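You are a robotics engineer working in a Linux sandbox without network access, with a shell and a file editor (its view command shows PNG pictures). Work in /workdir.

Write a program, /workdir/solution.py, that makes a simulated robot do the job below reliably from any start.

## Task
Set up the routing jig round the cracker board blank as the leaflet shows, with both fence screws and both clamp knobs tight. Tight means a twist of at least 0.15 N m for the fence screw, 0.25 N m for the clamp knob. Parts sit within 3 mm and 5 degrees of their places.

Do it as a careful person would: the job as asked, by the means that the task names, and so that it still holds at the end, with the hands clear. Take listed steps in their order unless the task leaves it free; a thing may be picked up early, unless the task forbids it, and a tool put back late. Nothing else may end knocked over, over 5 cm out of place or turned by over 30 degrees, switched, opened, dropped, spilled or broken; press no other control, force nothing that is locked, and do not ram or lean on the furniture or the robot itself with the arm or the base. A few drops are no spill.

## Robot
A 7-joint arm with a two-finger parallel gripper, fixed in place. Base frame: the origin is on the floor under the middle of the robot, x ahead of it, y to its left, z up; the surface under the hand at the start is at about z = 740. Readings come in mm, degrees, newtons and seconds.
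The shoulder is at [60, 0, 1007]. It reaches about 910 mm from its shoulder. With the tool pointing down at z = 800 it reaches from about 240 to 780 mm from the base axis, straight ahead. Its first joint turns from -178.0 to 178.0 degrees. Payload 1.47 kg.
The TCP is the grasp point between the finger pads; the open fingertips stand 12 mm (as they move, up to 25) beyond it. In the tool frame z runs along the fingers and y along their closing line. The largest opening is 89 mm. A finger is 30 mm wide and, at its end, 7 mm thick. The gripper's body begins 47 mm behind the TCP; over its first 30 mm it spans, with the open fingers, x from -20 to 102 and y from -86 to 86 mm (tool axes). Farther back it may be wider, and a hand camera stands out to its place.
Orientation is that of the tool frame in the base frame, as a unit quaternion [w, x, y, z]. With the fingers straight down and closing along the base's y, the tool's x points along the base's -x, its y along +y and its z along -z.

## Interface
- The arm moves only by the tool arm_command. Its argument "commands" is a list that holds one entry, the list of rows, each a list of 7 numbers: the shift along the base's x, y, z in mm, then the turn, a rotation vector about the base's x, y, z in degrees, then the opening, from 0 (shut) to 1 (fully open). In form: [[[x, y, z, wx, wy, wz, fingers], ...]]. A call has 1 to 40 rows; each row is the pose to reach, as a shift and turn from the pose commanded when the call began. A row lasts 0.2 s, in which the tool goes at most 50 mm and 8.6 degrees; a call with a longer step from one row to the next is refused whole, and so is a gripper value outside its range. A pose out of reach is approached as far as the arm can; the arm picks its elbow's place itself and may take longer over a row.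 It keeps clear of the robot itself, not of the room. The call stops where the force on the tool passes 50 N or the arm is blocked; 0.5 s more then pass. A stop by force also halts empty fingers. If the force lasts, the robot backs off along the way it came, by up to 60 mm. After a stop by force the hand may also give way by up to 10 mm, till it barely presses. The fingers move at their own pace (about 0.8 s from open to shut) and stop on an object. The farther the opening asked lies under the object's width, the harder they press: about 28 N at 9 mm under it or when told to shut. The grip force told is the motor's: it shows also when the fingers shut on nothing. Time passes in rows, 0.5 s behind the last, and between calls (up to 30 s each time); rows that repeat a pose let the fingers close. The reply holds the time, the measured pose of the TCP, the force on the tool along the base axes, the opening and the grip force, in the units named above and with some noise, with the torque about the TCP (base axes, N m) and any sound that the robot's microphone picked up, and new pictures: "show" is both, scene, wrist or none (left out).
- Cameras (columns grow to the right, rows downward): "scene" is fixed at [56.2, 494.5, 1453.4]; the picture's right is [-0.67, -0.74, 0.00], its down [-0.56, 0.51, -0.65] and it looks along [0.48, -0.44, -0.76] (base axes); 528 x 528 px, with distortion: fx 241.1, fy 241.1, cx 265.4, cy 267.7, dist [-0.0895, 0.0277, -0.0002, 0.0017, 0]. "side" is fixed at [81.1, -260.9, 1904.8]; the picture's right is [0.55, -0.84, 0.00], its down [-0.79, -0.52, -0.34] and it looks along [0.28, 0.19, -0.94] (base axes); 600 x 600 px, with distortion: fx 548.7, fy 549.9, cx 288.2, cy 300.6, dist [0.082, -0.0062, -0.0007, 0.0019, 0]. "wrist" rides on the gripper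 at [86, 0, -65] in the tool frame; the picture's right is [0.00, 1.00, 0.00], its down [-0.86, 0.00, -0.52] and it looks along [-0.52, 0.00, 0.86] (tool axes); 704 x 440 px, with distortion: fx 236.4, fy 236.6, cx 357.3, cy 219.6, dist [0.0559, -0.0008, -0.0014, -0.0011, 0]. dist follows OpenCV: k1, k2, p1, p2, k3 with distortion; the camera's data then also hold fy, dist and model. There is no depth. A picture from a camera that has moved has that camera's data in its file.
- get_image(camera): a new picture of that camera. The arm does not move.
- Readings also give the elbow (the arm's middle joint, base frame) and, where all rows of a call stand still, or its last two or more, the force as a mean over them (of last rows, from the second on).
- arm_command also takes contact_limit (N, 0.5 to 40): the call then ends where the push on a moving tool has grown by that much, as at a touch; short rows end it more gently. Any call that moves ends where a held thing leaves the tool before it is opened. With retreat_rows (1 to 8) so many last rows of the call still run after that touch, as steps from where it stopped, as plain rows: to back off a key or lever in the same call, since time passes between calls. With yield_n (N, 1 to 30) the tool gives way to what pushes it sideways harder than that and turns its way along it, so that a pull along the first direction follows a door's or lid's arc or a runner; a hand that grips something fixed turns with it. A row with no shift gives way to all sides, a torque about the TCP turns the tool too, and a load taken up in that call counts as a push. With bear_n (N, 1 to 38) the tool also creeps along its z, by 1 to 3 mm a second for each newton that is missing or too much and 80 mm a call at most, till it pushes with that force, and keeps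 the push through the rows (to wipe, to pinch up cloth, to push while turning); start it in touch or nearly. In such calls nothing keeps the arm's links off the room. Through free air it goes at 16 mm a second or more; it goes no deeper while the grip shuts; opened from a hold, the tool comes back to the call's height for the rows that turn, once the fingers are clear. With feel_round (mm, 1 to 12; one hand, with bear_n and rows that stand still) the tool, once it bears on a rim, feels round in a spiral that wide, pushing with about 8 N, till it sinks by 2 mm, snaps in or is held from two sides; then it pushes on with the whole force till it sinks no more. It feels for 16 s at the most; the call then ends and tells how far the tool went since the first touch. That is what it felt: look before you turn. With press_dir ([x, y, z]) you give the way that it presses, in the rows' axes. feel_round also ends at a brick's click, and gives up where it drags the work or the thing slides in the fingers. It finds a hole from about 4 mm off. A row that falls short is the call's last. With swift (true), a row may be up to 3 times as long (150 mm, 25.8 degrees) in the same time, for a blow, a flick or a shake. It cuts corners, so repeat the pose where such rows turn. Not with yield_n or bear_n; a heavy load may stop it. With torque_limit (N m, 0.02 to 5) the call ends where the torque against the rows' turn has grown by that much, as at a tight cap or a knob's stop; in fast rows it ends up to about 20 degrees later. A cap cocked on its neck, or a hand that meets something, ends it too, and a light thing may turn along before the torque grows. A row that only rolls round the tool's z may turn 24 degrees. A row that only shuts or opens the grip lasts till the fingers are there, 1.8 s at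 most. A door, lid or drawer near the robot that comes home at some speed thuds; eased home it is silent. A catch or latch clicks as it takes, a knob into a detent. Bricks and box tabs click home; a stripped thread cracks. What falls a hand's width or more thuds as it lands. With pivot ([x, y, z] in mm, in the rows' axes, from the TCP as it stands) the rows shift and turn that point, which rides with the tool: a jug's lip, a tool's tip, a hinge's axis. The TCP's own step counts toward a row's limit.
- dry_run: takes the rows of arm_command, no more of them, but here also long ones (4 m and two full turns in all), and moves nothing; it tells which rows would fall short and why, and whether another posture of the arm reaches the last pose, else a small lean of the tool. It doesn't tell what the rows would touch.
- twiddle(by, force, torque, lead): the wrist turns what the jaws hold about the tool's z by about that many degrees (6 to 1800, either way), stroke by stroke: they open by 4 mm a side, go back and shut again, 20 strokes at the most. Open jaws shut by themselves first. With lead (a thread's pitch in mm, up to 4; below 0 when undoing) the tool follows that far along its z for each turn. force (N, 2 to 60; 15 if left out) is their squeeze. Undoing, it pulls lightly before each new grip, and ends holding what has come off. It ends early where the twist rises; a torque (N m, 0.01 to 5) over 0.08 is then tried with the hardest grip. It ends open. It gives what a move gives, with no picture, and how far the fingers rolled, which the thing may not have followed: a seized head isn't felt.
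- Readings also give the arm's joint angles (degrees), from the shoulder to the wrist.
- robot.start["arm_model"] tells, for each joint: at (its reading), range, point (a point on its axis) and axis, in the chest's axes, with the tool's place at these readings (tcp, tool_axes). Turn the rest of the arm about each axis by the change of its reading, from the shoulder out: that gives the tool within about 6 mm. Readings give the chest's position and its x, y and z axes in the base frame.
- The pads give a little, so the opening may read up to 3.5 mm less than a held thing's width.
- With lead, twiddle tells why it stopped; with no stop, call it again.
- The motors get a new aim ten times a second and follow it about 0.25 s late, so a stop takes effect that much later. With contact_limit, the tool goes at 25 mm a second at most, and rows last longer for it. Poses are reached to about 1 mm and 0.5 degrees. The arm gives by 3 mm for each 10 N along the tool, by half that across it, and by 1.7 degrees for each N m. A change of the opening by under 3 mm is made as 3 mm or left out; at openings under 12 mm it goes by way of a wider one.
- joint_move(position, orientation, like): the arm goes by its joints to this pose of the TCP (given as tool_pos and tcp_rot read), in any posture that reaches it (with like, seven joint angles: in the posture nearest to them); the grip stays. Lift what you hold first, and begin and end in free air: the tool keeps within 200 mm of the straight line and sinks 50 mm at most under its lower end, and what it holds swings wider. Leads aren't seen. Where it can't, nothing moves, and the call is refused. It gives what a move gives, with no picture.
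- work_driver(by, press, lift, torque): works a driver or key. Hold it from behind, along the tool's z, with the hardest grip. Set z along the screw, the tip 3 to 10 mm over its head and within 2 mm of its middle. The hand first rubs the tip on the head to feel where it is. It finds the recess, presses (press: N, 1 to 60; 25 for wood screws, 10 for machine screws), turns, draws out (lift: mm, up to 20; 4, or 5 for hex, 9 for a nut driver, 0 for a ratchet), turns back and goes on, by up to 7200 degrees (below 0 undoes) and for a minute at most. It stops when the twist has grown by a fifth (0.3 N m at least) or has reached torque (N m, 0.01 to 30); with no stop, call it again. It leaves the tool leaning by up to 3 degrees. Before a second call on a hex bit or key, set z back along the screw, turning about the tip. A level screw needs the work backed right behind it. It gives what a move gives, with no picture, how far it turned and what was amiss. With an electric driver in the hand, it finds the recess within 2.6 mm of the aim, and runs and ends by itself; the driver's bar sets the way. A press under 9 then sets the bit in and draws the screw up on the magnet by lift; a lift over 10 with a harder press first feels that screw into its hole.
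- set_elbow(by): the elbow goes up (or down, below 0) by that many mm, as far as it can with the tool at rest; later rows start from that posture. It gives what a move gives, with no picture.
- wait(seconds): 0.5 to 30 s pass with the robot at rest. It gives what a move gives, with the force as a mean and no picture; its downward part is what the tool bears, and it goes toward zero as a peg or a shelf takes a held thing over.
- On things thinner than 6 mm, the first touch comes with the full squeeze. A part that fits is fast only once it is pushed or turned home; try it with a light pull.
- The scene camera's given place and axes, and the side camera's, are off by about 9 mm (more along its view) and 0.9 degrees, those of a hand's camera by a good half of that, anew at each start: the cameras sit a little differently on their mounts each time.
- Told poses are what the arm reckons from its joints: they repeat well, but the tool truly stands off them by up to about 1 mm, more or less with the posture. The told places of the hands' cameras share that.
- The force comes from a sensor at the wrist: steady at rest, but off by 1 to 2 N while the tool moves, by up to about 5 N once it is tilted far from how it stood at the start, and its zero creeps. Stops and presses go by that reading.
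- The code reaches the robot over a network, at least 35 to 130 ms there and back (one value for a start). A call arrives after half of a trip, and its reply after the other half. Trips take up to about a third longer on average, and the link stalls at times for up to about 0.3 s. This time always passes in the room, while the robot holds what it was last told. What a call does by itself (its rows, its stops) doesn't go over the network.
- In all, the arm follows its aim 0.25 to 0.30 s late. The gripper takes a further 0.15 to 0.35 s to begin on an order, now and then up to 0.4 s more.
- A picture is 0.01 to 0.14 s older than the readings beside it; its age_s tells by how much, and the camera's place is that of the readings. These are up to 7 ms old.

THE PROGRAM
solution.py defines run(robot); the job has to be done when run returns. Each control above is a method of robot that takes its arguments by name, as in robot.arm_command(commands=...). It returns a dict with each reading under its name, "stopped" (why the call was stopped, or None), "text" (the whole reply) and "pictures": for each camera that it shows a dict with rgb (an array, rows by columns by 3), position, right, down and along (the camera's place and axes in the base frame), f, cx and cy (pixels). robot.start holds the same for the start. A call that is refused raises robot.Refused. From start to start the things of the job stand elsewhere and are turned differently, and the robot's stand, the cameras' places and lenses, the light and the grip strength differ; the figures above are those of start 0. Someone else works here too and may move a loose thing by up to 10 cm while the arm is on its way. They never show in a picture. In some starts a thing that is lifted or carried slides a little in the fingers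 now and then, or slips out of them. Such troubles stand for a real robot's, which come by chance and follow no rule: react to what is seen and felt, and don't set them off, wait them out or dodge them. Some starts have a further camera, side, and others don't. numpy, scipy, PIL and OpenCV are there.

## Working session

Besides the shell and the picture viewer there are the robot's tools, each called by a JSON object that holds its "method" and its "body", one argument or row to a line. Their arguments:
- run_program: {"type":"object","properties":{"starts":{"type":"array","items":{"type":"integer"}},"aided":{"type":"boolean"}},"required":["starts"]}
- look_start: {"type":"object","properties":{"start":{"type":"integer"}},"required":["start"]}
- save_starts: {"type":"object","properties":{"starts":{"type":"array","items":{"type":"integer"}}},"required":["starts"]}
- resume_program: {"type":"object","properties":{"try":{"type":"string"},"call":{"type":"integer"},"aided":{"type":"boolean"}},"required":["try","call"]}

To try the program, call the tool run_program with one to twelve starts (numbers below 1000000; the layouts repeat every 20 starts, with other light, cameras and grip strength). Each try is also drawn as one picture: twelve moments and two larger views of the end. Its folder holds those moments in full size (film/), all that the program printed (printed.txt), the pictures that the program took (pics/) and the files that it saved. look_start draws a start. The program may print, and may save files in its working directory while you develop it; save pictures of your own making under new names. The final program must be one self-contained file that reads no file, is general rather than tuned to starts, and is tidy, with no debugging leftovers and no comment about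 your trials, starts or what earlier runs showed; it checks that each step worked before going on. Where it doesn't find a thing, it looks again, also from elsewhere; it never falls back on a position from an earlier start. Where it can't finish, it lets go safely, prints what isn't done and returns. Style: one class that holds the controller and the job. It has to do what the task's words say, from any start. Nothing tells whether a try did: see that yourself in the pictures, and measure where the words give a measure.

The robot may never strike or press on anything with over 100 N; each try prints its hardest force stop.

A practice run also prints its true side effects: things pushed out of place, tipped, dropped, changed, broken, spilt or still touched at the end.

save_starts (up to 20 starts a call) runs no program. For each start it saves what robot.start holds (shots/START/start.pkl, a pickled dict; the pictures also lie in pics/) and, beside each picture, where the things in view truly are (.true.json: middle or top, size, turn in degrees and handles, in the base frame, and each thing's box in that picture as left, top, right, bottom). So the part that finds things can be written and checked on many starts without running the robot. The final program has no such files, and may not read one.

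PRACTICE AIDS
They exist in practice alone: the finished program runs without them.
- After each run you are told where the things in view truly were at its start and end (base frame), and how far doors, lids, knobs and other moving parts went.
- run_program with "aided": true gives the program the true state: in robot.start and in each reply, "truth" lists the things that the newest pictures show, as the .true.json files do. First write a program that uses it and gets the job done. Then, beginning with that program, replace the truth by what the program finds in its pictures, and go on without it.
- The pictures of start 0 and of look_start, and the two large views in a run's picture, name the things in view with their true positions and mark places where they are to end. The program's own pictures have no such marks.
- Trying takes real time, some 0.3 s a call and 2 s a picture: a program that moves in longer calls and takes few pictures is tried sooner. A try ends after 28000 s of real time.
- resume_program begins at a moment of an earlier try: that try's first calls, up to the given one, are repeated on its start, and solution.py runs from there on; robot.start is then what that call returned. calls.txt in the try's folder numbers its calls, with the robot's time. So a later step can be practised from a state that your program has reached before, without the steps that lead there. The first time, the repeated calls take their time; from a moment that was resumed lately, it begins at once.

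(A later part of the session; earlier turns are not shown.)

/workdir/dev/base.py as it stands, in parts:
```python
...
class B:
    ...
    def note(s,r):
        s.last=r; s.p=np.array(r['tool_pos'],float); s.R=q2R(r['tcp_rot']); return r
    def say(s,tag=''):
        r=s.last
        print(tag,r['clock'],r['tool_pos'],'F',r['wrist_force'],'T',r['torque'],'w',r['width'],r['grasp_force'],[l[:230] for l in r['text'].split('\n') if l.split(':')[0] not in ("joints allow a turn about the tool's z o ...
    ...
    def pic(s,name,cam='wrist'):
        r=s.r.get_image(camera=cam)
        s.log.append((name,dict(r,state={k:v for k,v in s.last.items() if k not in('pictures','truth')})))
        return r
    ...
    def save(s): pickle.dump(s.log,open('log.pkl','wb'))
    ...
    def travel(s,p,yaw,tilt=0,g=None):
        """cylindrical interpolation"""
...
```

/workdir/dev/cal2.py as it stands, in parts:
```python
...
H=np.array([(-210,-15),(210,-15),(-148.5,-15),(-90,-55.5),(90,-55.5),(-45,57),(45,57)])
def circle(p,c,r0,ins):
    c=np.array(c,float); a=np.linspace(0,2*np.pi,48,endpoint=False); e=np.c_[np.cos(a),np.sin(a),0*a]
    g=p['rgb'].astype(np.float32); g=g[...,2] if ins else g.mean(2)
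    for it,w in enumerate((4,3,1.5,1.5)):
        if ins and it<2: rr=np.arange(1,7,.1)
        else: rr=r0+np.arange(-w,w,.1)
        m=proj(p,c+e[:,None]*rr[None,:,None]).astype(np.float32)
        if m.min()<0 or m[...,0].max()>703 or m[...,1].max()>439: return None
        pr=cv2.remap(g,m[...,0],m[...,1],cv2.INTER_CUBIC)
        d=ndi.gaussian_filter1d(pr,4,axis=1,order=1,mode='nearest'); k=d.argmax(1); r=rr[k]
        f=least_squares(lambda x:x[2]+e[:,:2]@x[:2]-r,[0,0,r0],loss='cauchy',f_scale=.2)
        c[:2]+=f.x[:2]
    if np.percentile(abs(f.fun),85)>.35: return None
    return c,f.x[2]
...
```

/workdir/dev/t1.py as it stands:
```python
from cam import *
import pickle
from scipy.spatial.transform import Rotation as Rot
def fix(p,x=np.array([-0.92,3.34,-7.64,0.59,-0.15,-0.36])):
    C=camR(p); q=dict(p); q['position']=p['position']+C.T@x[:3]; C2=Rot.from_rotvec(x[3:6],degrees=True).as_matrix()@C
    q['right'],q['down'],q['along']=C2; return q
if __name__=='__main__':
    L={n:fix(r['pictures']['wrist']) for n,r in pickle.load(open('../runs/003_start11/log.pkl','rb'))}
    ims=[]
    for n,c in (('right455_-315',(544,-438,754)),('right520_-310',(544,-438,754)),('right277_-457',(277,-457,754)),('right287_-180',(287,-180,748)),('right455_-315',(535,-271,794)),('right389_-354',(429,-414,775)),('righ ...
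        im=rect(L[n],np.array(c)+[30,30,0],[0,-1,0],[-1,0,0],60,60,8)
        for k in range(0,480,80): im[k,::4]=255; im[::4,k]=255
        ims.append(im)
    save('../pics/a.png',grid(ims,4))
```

View /workdir/pics/a.png

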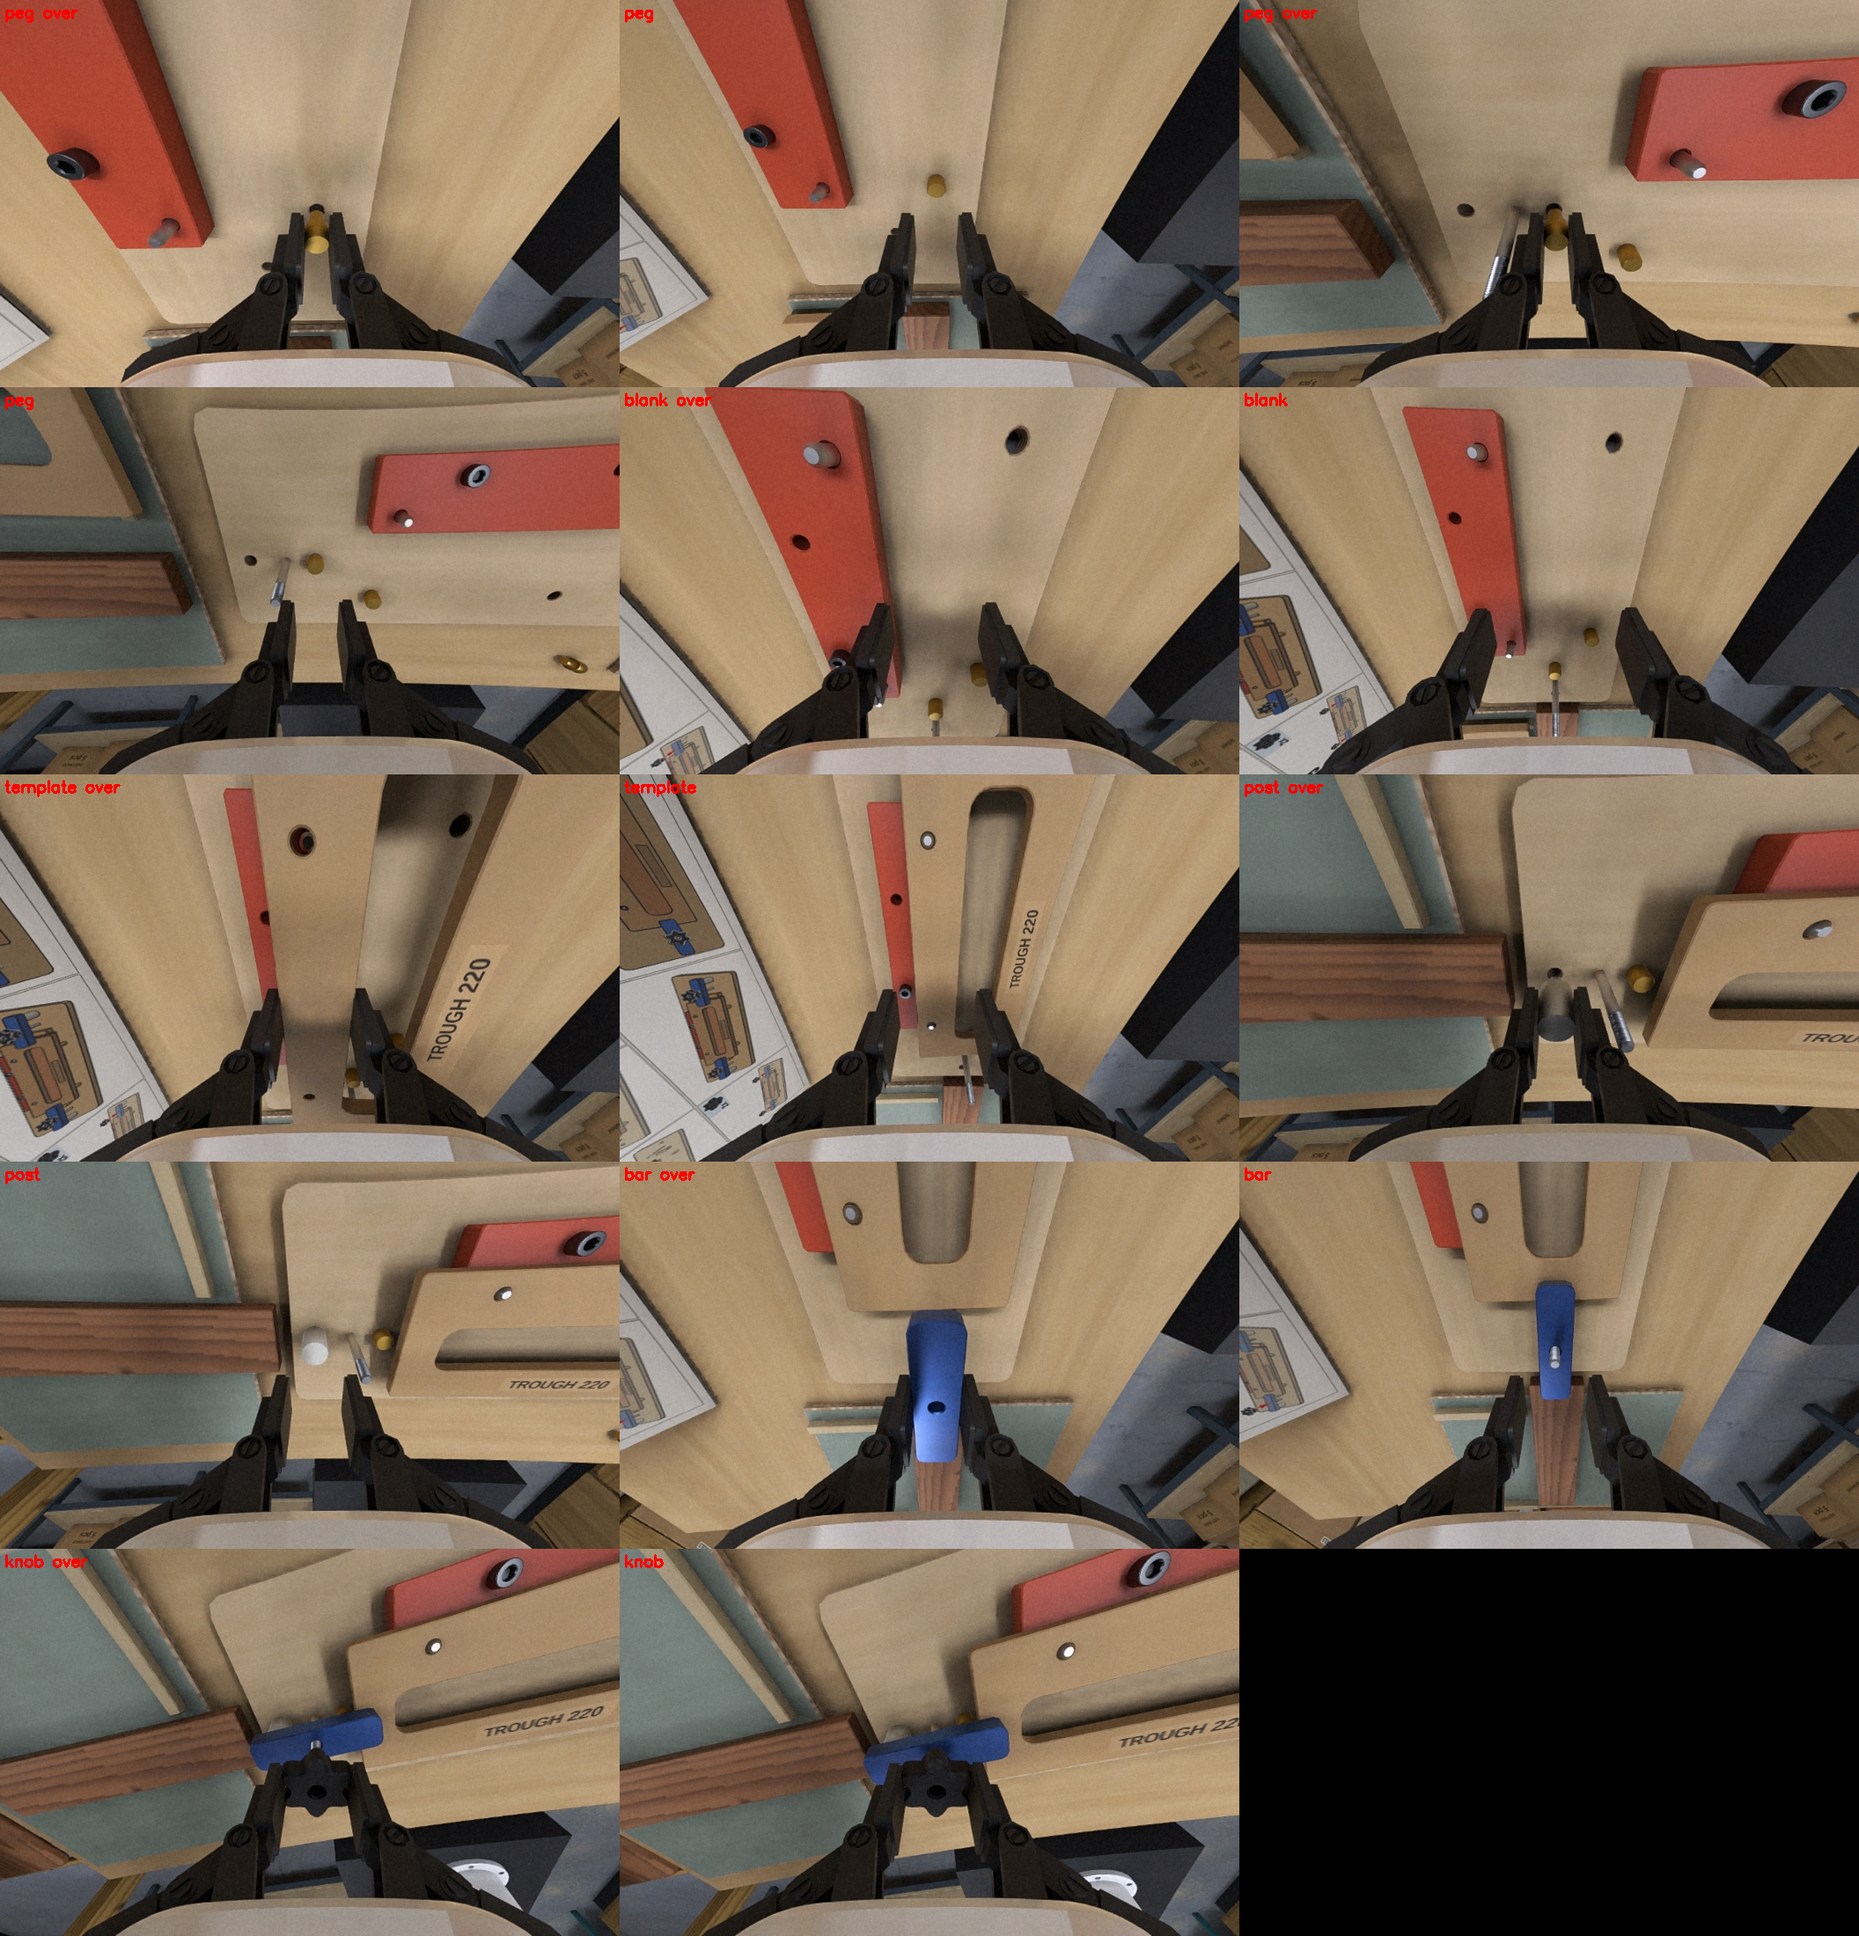

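```bash
cd /workdir
cat dev/base.py > solution.py; cat >> solution.py <<'EOF'
def run(robot):
    b=B(robot)
    for i in range(4):
        b.note(robot.twiddle(by=1800,force=25,torque=.45,lead=1.25)); b.say('tw'); print(b.last['joint angles'][6],b.last['tcp_rot'])
        r=b.pic(f'tw{i}'); print([(t['name'],t['centre'],t['yaw'],t['tilt']) for t in r['truth'] if abs(t['centre'][1]-181)<5])
        if 'twist' in b.last['text'] : break
    b.save()
EOF
```

```text
(no output)
```

{"method": "resume_program", "body": {
  "try": "010_start11",
  "call": 267,
  "aided": true
}}

```text
start 11: the program ran to its end; ended at 496 s after 8 calls; force stops 0; side effects: none; picture: runs/011_start11/film.png
truly, at the start (base frame, mm): routing jig base middle [460.0, 5.0, 783.0], turned -90.0 degrees; drilled fence middle [301.0, 431.0, 759.0], turned 93.0 degrees; stop peg middle [287.0, -180.0, 748.0], turned 154.0 degrees; stop peg middle [280.0, -292.0, 763.0], turned -64.0 degrees; stop peg middle [290.0, -369.0, 763.0], turned -2.0 degrees; cracker board blank middle [415.0, 431.0, 759.0], turned -89.0 degrees; trough template middle [541.0, 433.0, 767.0], turned -89.0 degrees; heel post middle [535.0, -271.0, 772.0], turned 113.0 degrees; hold-down bar middle [455.0, -315.0, 757.0], turned -90.0 degrees; heel post middle [389.0, -354.0, 772.0], turned 144.0 degrees; hold-down bar middle [553.0, -350.0, 757.0], turned 139.0 degrees; fence screw middle [277.0, -457.0, 754.0], turned 135.0 degrees; fence screw middle [544.0, -438.0, 754.0], turned 34.0 degrees; clamp knob middle [429.0, -414.0, 762.0], turned 166.0 degrees; clamp knob middle [419.0, -492.0, 762.0], turned 6.0 degrees; leaflet middle [780.0, 62.0, 873.0], turned -94.0 degrees
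truly, at the end (base frame, mm): routing jig base middle [460.0, 5.0, 783.0], turned -90.0 degrees; drilled fence middle [504.0, 5.0, 770.0], turned -90.0 degrees; stop peg middle [287.0, -180.0, 748.0], turned 154.0 degrees; stop peg middle [445.0, 154.0, 761.0], turned -68.0 degrees; stop peg middle [405.0, 95.0, 761.0], turned -46.0 degrees; cracker board blank middle [430.0, -318.0, 779.0], turned -91.0 degrees; trough template middle [541.0, 433.0, 767.0], turned -89.0 degrees; heel post middle [535.0, -271.0, 772.0], turned 113.0 degrees; hold-down bar middle [455.0, -315.0, 757.0], turned -90.0 degrees; heel post middle [367.0, -366.0, 760.0], turned 119.0 degrees; hold-down bar middle [553.0, -350.0, 757.0], turned 139.0 degrees; fence screw middle [277.0, -457.0, 754.0], turned 135.0 degrees; fence screw middle [517.0, 50.0, 771.0], turned -93.0 degrees; clamp knob middle [425.0, -424.0, 763.0], turned 166.0 degrees; clamp knob middle [419.0, -492.0, 762.0], turned 6.0 degrees; leaflet middle [780.0, 62.0, 873.0], turned -94.0 degrees
tw 489.9 [552.7, 73.9, 840.2] F [-0.2, 0.3, 0.0] T [-0.04, -0.02, 0.0] w 0.0 20.9 ['mean force: [-0.19, 0.31, 0.11]', 'fingers rolled: 0.0', 'strokes: 0', 'stopped: the jaws are shut, and hold nothing']
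49.5 [0.0, 0.942, -0.335, 0.006]
[]
tw 492.1 [552.8, 73.9, 840.2] F [-0.2, 0.2, 0.0] T [-0.02, -0.03, 0.0] w 0.0 20.9 ['mean force: [-0.19, 0.27, 0.11]', 'fingers rolled: 0.0', 'strokes: 0', 'stopped: the jaws are shut, and hold nothing']
49.5 [0.0, 0.942, -0.335, 0.006]
[]
tw 494.2 [552.7, 73.9, 840.2] F [-0.2, 0.4, 0.2] T [-0.06, -0.03, 0.0] w 0.0 20.4 ['mean force: [-0.2, 0.3, 0.13]', 'fingers rolled: 0.0', 'strokes: 0', 'stopped: the jaws are shut, and hold nothing']
49.5 [0.0, 0.942, -0.335, 0.006]
[]
tw 496.4 [552.7, 73.9, 840.2] F [-0.2, 0.3, 0.2] T [-0.03, -0.03, 0.0] w 0.0 20.8 ['mean force: [-0.2, 0.3, 0.13]', 'fingers rolled: 0.0', 'strokes: 0', 'stopped: the jaws are shut, and hold nothing']
49.5 [0.0, 0.942, -0.335, 0.006]
[]
```

```bash
cd /workdir
cat dev/base.py > solution.py; cat >> solution.py <<'EOF'
def run(robot):
    b=B(robot)
    b.travel([450,0,1031],0)
    b.travel([420,0,870],0,0,1)
    c=np.zeros(3)
    for d in [(0,0,0)]+[(.3,0,0)]*4+[(-.3,0,0)]*4+[(0,.3,0)]*3+[(0,-.3,0)]*3+[(0,0,.3)]*3+[(0,0,-.3)]*3+[(5,5,5),(-5,-5,-5),(-5,-5,-5),(5,5,5)]:
        c=c+d
        r=b.note(robot.arm_command(commands=[[[*d,0,0,0,1]]*2],show='wrist'))
        b.log.append((c.copy(),r))
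    b.save()
EOF
```

```text
(no output)
```

{"method": "run_program", "body": {
  "starts": [11],
  "aided": true
}}

```text
start 11: the program ran to its end; ended at 33 s after 28 calls; force stops 0; side effects: none; picture: runs/012_start11/film.png
truly, at the start (base frame, mm): routing jig base middle [460.0, 5.0, 783.0], turned -90.0 degrees; drilled fence middle [301.0, 431.0, 759.0], turned 93.0 degrees; stop peg middle [287.0, -180.0, 748.0], turned 154.0 degrees; stop peg middle [280.0, -292.0, 763.0], turned -64.0 degrees; stop peg middle [290.0, -369.0, 763.0], turned -2.0 degrees; cracker board blank middle [415.0, 431.0, 759.0], turned -89.0 degrees; trough template middle [541.0, 433.0, 767.0], turned -89.0 degrees; heel post middle [535.0, -271.0, 772.0], turned 113.0 degrees; hold-down bar middle [455.0, -315.0, 757.0], turned -90.0 degrees; heel post middle [389.0, -354.0, 772.0], turned 144.0 degrees; hold-down bar middle [553.0, -350.0, 757.0], turned 139.0 degrees; fence screw middle [277.0, -457.0, 754.0], turned 135.0 degrees; fence screw middle [544.0, -438.0, 754.0], turned 34.0 degrees; clamp knob middle [429.0, -414.0, 762.0], turned 166.0 degrees; clamp knob middle [419.0, -492.0, 762.0], turned 6.0 degrees; leaflet middle [780.0, 62.0, 873.0], turned -94.0 degrees
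truly, at the end (base frame, mm): routing jig base middle [460.0, 5.0, 783.0], turned -90.0 degrees; drilled fence middle [301.0, 431.0, 759.0], turned 93.0 degrees; stop peg middle [287.0, -180.0, 748.0], turned 154.0 degrees; stop peg middle [280.0, -292.0, 763.0], turned -64.0 degrees; stop peg middle [290.0, -369.0, 763.0], turned -2.0 degrees; cracker board blank middle [415.0, 431.0, 759.0], turned -89.0 degrees; trough template middle [541.0, 433.0, 767.0], turned -89.0 degrees; heel post middle [535.0, -271.0, 772.0], turned 113.0 degrees; hold-down bar middle [455.0, -315.0, 757.0], turned -90.0 degrees; heel post middle [389.0, -354.0, 772.0], turned 144.0 degrees; hold-down bar middle [553.0, -350.0, 757.0], turned 139.0 degrees; fence screw middle [277.0, -457.0, 754.0], turned 135.0 degrees; fence screw middle [544.0, -438.0, 754.0], turned 34.0 degrees; clamp knob middle [429.0, -414.0, 762.0], turned 166.0 degrees; clamp knob middle [419.0, -492.0, 762.0], turned 6.0 degrees; leaflet middle [780.0, 62.0, 873.0], turned -94.0 degrees
```

```bash
cd /workdir/dev; cat > t2.py <<'EOF'
from t1 import *
src=open('cal2.py').read(); import numpy as np
from scipy.optimize import least_squares
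from scipy import ndimage as ndi
exec(src[src.index('def circle'):src.index('obs=[]')])
np.set_printoptions(suppress=True,precision=2,linewidth=200)
L=pickle.load(open('../runs/012_start11/log.pkl','rb'))
r0=L[0][1]
for c,r in L:
    p=fix(r['pictures']['wrist'])
    h=[circle(p,[404.7,5+s*90,760],5.4,0)[0] for s in (-1,1)]
    print(c,'tool',np.array(r['tool_pos'])-r0['tool_pos']-c,'cam',r['pictures']['wrist']['position']-r0['pictures']['wrist']['position']-c,'holes',h[0][:2],h[1][:2])
EOF
python3 t2.py
```

```text
[0. 0. 0.] tool [0. 0. 0.] cam [0. 0. 0.] holes [404.9  -84.81] [404.81  95.18]
[0.3 0.  0. ] tool [-0.3  0.  -0.1] cam [-0.3  0.  -0.1] holes [404.86 -84.77] [404.88  95.16]
[0.6 0.  0. ] tool [ 0.1 -0.3  0.1] cam [ 0.4 -0.5 -0.1] holes [404.82 -84.67] [405.03  95.04]
[0.9 0.  0. ] tool [-0.2 -0.2  0.2] cam [-0.  -0.5 -0.1] holes [404.83 -84.7 ] [404.96  94.94]
[1.2 0.  0. ] tool [-0.5 -0.2  0.1] cam [-0.3 -0.5 -0.1] holes [404.79 -84.68] [404.98  94.99]
[0.9 0.  0. ] tool [-0.2 -0.2  0.1] cam [-0.  -0.5 -0.1] holes [404.81 -84.69] [404.93  94.98]
[0.6 0.  0. ] tool [ 0.1 -0.2  0.1] cam [ 0.3 -0.5 -0.1] holes [404.78 -84.72] [404.97  94.93]
[0.3 0.  0. ] tool [-0.5  0.1  0. ] cam [0. 0. 0.] holes [405.32 -84.66] [405.27  95.21]
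[-0.  0.  0.] tool [-0.2  0.1 -0.1] cam [ 0.3  0.  -0.1] holes [405.33 -84.58] [405.16  95.38]Traceback (most recent call last):
  File "/workdir/dev/t2.py", line 11, in <module>
    h=[circle(p,[404.7,5+s*90,760],5.4,0)[0] for s in (-1,1)]
       ~~~~~~~~~~~~~~~~~~~~~~~~~~~~~~~~~~^^^
TypeError: 'NoneType' object is not subscriptable
```

```bash
cd /workdir; ls; ls dev runs; cat dev/base.py; cat dev/cam.py
```

```text
all_truth.txt
dev
pics
runs
shots
solution.py
start0
dev:
bamap.py
base.py
cal1.py
cal2.py
cam.py
show.py
t1.py
t2.py

runs:
002_start11
003_start11
004_start11
005_start11
006_start11
007_start11
008_start11
009_start11
010_start11
011_start11
012_start11
import numpy as np, cv2, pickle, time
from scipy.spatial.transform import Rotation as Rot

def q2R(q): return Rot.from_quat([q[1],q[2],q[3],q[0]]).as_matrix()
def R2q(R):
    q=Rot.from_matrix(R).as_quat(); return [float(q[3]),float(q[0]),float(q[1]),float(q[2])]
def Rz(a): return Rot.from_euler('z',a,degrees=True).as_matrix()
def Ry(a): return Rot.from_euler('y',a,degrees=True).as_matrix()
def Rx(a): return Rot.from_euler('x',a,degrees=True).as_matrix()
D=np.diag([1.,-1,-1])
CAM=np.array([86.,0,-65])
class B:
    def __init__(s,robot):
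        s.r=robot; s.note(robot.start); s.g=1.0 if robot.start['width']>85 else s.last['width']/89
        s.log=[]
    def note(s,r):
        s.last=r; s.p=np.array(r['tool_pos'],float); s.R=q2R(r['tcp_rot']); return r
    def say(s,tag=''):
        r=s.last
        print(tag,r['clock'],r['tool_pos'],'F',r['wrist_force'],'T',r['torque'],'w',r['width'],r['grasp_force'],[l[:230] for l in r['text'].split('\n') if l.split(':')[0] not in ("joints allow a turn about the tool's z of",'clock','tool_pos','tcp_rot','wrist_force','torque','width','grasp_force','joint angles','elbow','chest position','chest axes')])
    def move(s,p=None,R=None,g=None,step=45,hold=0,**kw):
        p=s.p if p is None else np.array(p,float); R=s.R if R is None else R; g=s.g if g is None else g
        d=p-s.p; w=Rot.from_matrix(R@s.R.T).as_rotvec(degrees=True)
        n=int(max(1,np.ceil(np.linalg.norm(d)/step),np.ceil(np.linalg.norm(w)/8)))
        rows=[[*(d*k/n),*(w*k/n),g] for k in range(1,n+1)]
        rows+=[rows[-1]]*hold
        rows=[[float(x) for x in r] for r in rows]
        s.g=g
        return s.note(s.r.arm_command(commands=[rows],**kw))
    def fine(s,p,R=None,g=None):
        R=s.R if R is None else R
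        s.move(p,R,g,hold=2)
        for i in range(3):
            if np.linalg.norm(s.p-p)<0.3: break
            s.move(p,R,hold=1)
    def pic(s,name,cam='wrist'):
        r=s.r.get_image(camera=cam)
        s.log.append((name,dict(r,state={k:v for k,v in s.last.items() if k not in('pictures','truth')})))
        return r
    def truth(s,name):
        T=s.r.get_image(camera='scene')['truth']
        return [t for t in T if name in t['name']]
    def save(s): pickle.dump(s.log,open('log.pkl','wb'))
    def wrap(s,a): return (a+180)%360-180
    def travel(s,p,yaw,tilt=0,g=None):
        """cylindrical interpolation"""
        p=np.array(p,float); g=s.g if g is None else g
        S=np.array([60,0,0.])
        def cyl(p): d=p-S; return np.array([np.hypot(d[0],d[1]),np.degrees(np.arctan2(d[1],d[0])),d[2]])
        c0,c1=cyl(s.p),cyl(p)
        y0=np.degrees(np.arctan2(s.R[0,1],-s.R[1,1]))
        t0=np.degrees(np.arctan2(-s.R[2,0],-s.R[2,2]))
        w0=s.wrap(y0-c0[1]); w1=s.wrap(yaw-c1[1])
        j7=s.last['joint angles'][6]
        if abs(w0+j7)>180: w0-=360*np.sign(w0)
        n=int(max(1,np.ceil((abs(c1[0]-c0[0])+abs(c1[2]-c0[2])+np.radians(abs(c1[1]-c0[1]))*max(c0[0],c1[0]))/45),np.ceil((abs(w1+c1[1]-w0-c0[1])+abs(tilt-t0))/8)))
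        poses=[]
        for k in range(1,n+1):
            f=k/n; c=c0+(c1-c0)*f
            poses.append((S+[c[0]*np.cos(np.radians(c[1])),c[0]*np.sin(np.radians(c[1])),c[2]],Rz(c[1]+w0+(w1-w0)*f)@Ry(t0+(tilt-t0)*f)@D))
        for i in range(0,n,20):
            rows=[[float(x) for x in (*(q-s.p),*Rot.from_matrix(R@s.R.T).as_rotvec(degrees=True),g)] for q,R in poses[i:i+20]]
            s.note(s.r.arm_command(commands=[rows]))
        s.g=g
    def tipz(s,w): return -30+np.sqrt(55**2-(w/2-8.5)**2)
    def grip(s,w):
        s.g=float(np.clip(w/89,0,1)); return s.note(s.r.arm_command(commands=[[[0,0,0,0,0,0,s.g]]*3]))
    def guard(s,p,lim=4,step=2,**kw):
        d=np.linalg.norm(np.array(p)-s.p)
        return s.move(p,step=max(step,d/39),contact_limit=lim,**kw)
    def tr(s,name):
        T=s.r.get_image(camera='wrist')['truth']+s.r.get_image(camera='scene')['truth']
        seen=[]
        for t in T:
            x=(t['name'],t['centre'],t['yaw'],t['tilt'])
            if name in t['name'] and x not in seen: seen.append(x)
        print('TRUTH',seen)
import numpy as np, cv2
def camR(p): return np.array([p['right'],p['down'],p['along']],float)
def K(p): return np.array([[p['f'],0,p['cx']],[0,p.get('fy',p['f']),p['cy']],[0,0,1.]])
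def proj(p,X):
    X=np.asarray(X,float); c=(X-np.array(p['position']))@camR(p).T
    x=c[...,0]/c[...,2]; y=c[...,1]/c[...,2]; k1,k2,p1,p2,k3=p['dist']; r2=x*x+y*y
    d=1+k1*r2+k2*r2*r2+k3*r2**3
    return np.stack([p['f']*(x*d+2*p1*x*y+p2*(r2+2*x*x))+p['cx'],p['fy']*(y*d+p1*(r2+2*y*y)+2*p2*x*y)+p['cy']],-1)
def ray(p,uv):
    uv=np.asarray(uv,float).reshape(-1,1,2)
    n=cv2.undistortPointsIter(uv,K(p),np.array(p['dist'],float),None,None,(3,50,1e-9)).reshape(-1,2)
    d=np.c_[n,np.ones(len(n))]@camR(p); return d/np.linalg.norm(d,axis=1,keepdims=True)
def hit(p,uv,z):
    d=ray(p,uv); o=np.array(p['position']); return o+d*((z-o[2])/d[:,2])[:,None]
def tri(obs):
    A=np.zeros((3,3)); b=np.zeros(3)
    for p,uv in obs:
        d=ray(p,uv)[0]; M=np.eye(3)-np.outer(d,d); A+=M; b+=M@np.array(p['position'])
    return np.linalg.solve(A,b)
def rect(p,o,u,v,w,h,s):
    g=np.array(o)+np.arange(int(w*s))[None,:,None]/s*np.array(u)+np.arange(int(h*s))[:,None,None]/s*np.array(v)
    m=proj(p,g).astype(np.float32)
    return cv2.remap(p['rgb'],m[...,0],m[...,1],cv2.INTER_CUBIC)
def save(n,im): cv2.imwrite(n,cv2.cvtColor(np.ascontiguousarray(im),cv2.COLOR_RGB2BGR))
def grid(ims,n):
    ims=list(ims)
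    while len(ims)%n: ims.append(np.zeros_like(ims[0]))
    return np.vstack([np.hstack(ims[i:i+n]) for i in range(0,len(ims),n)])
```

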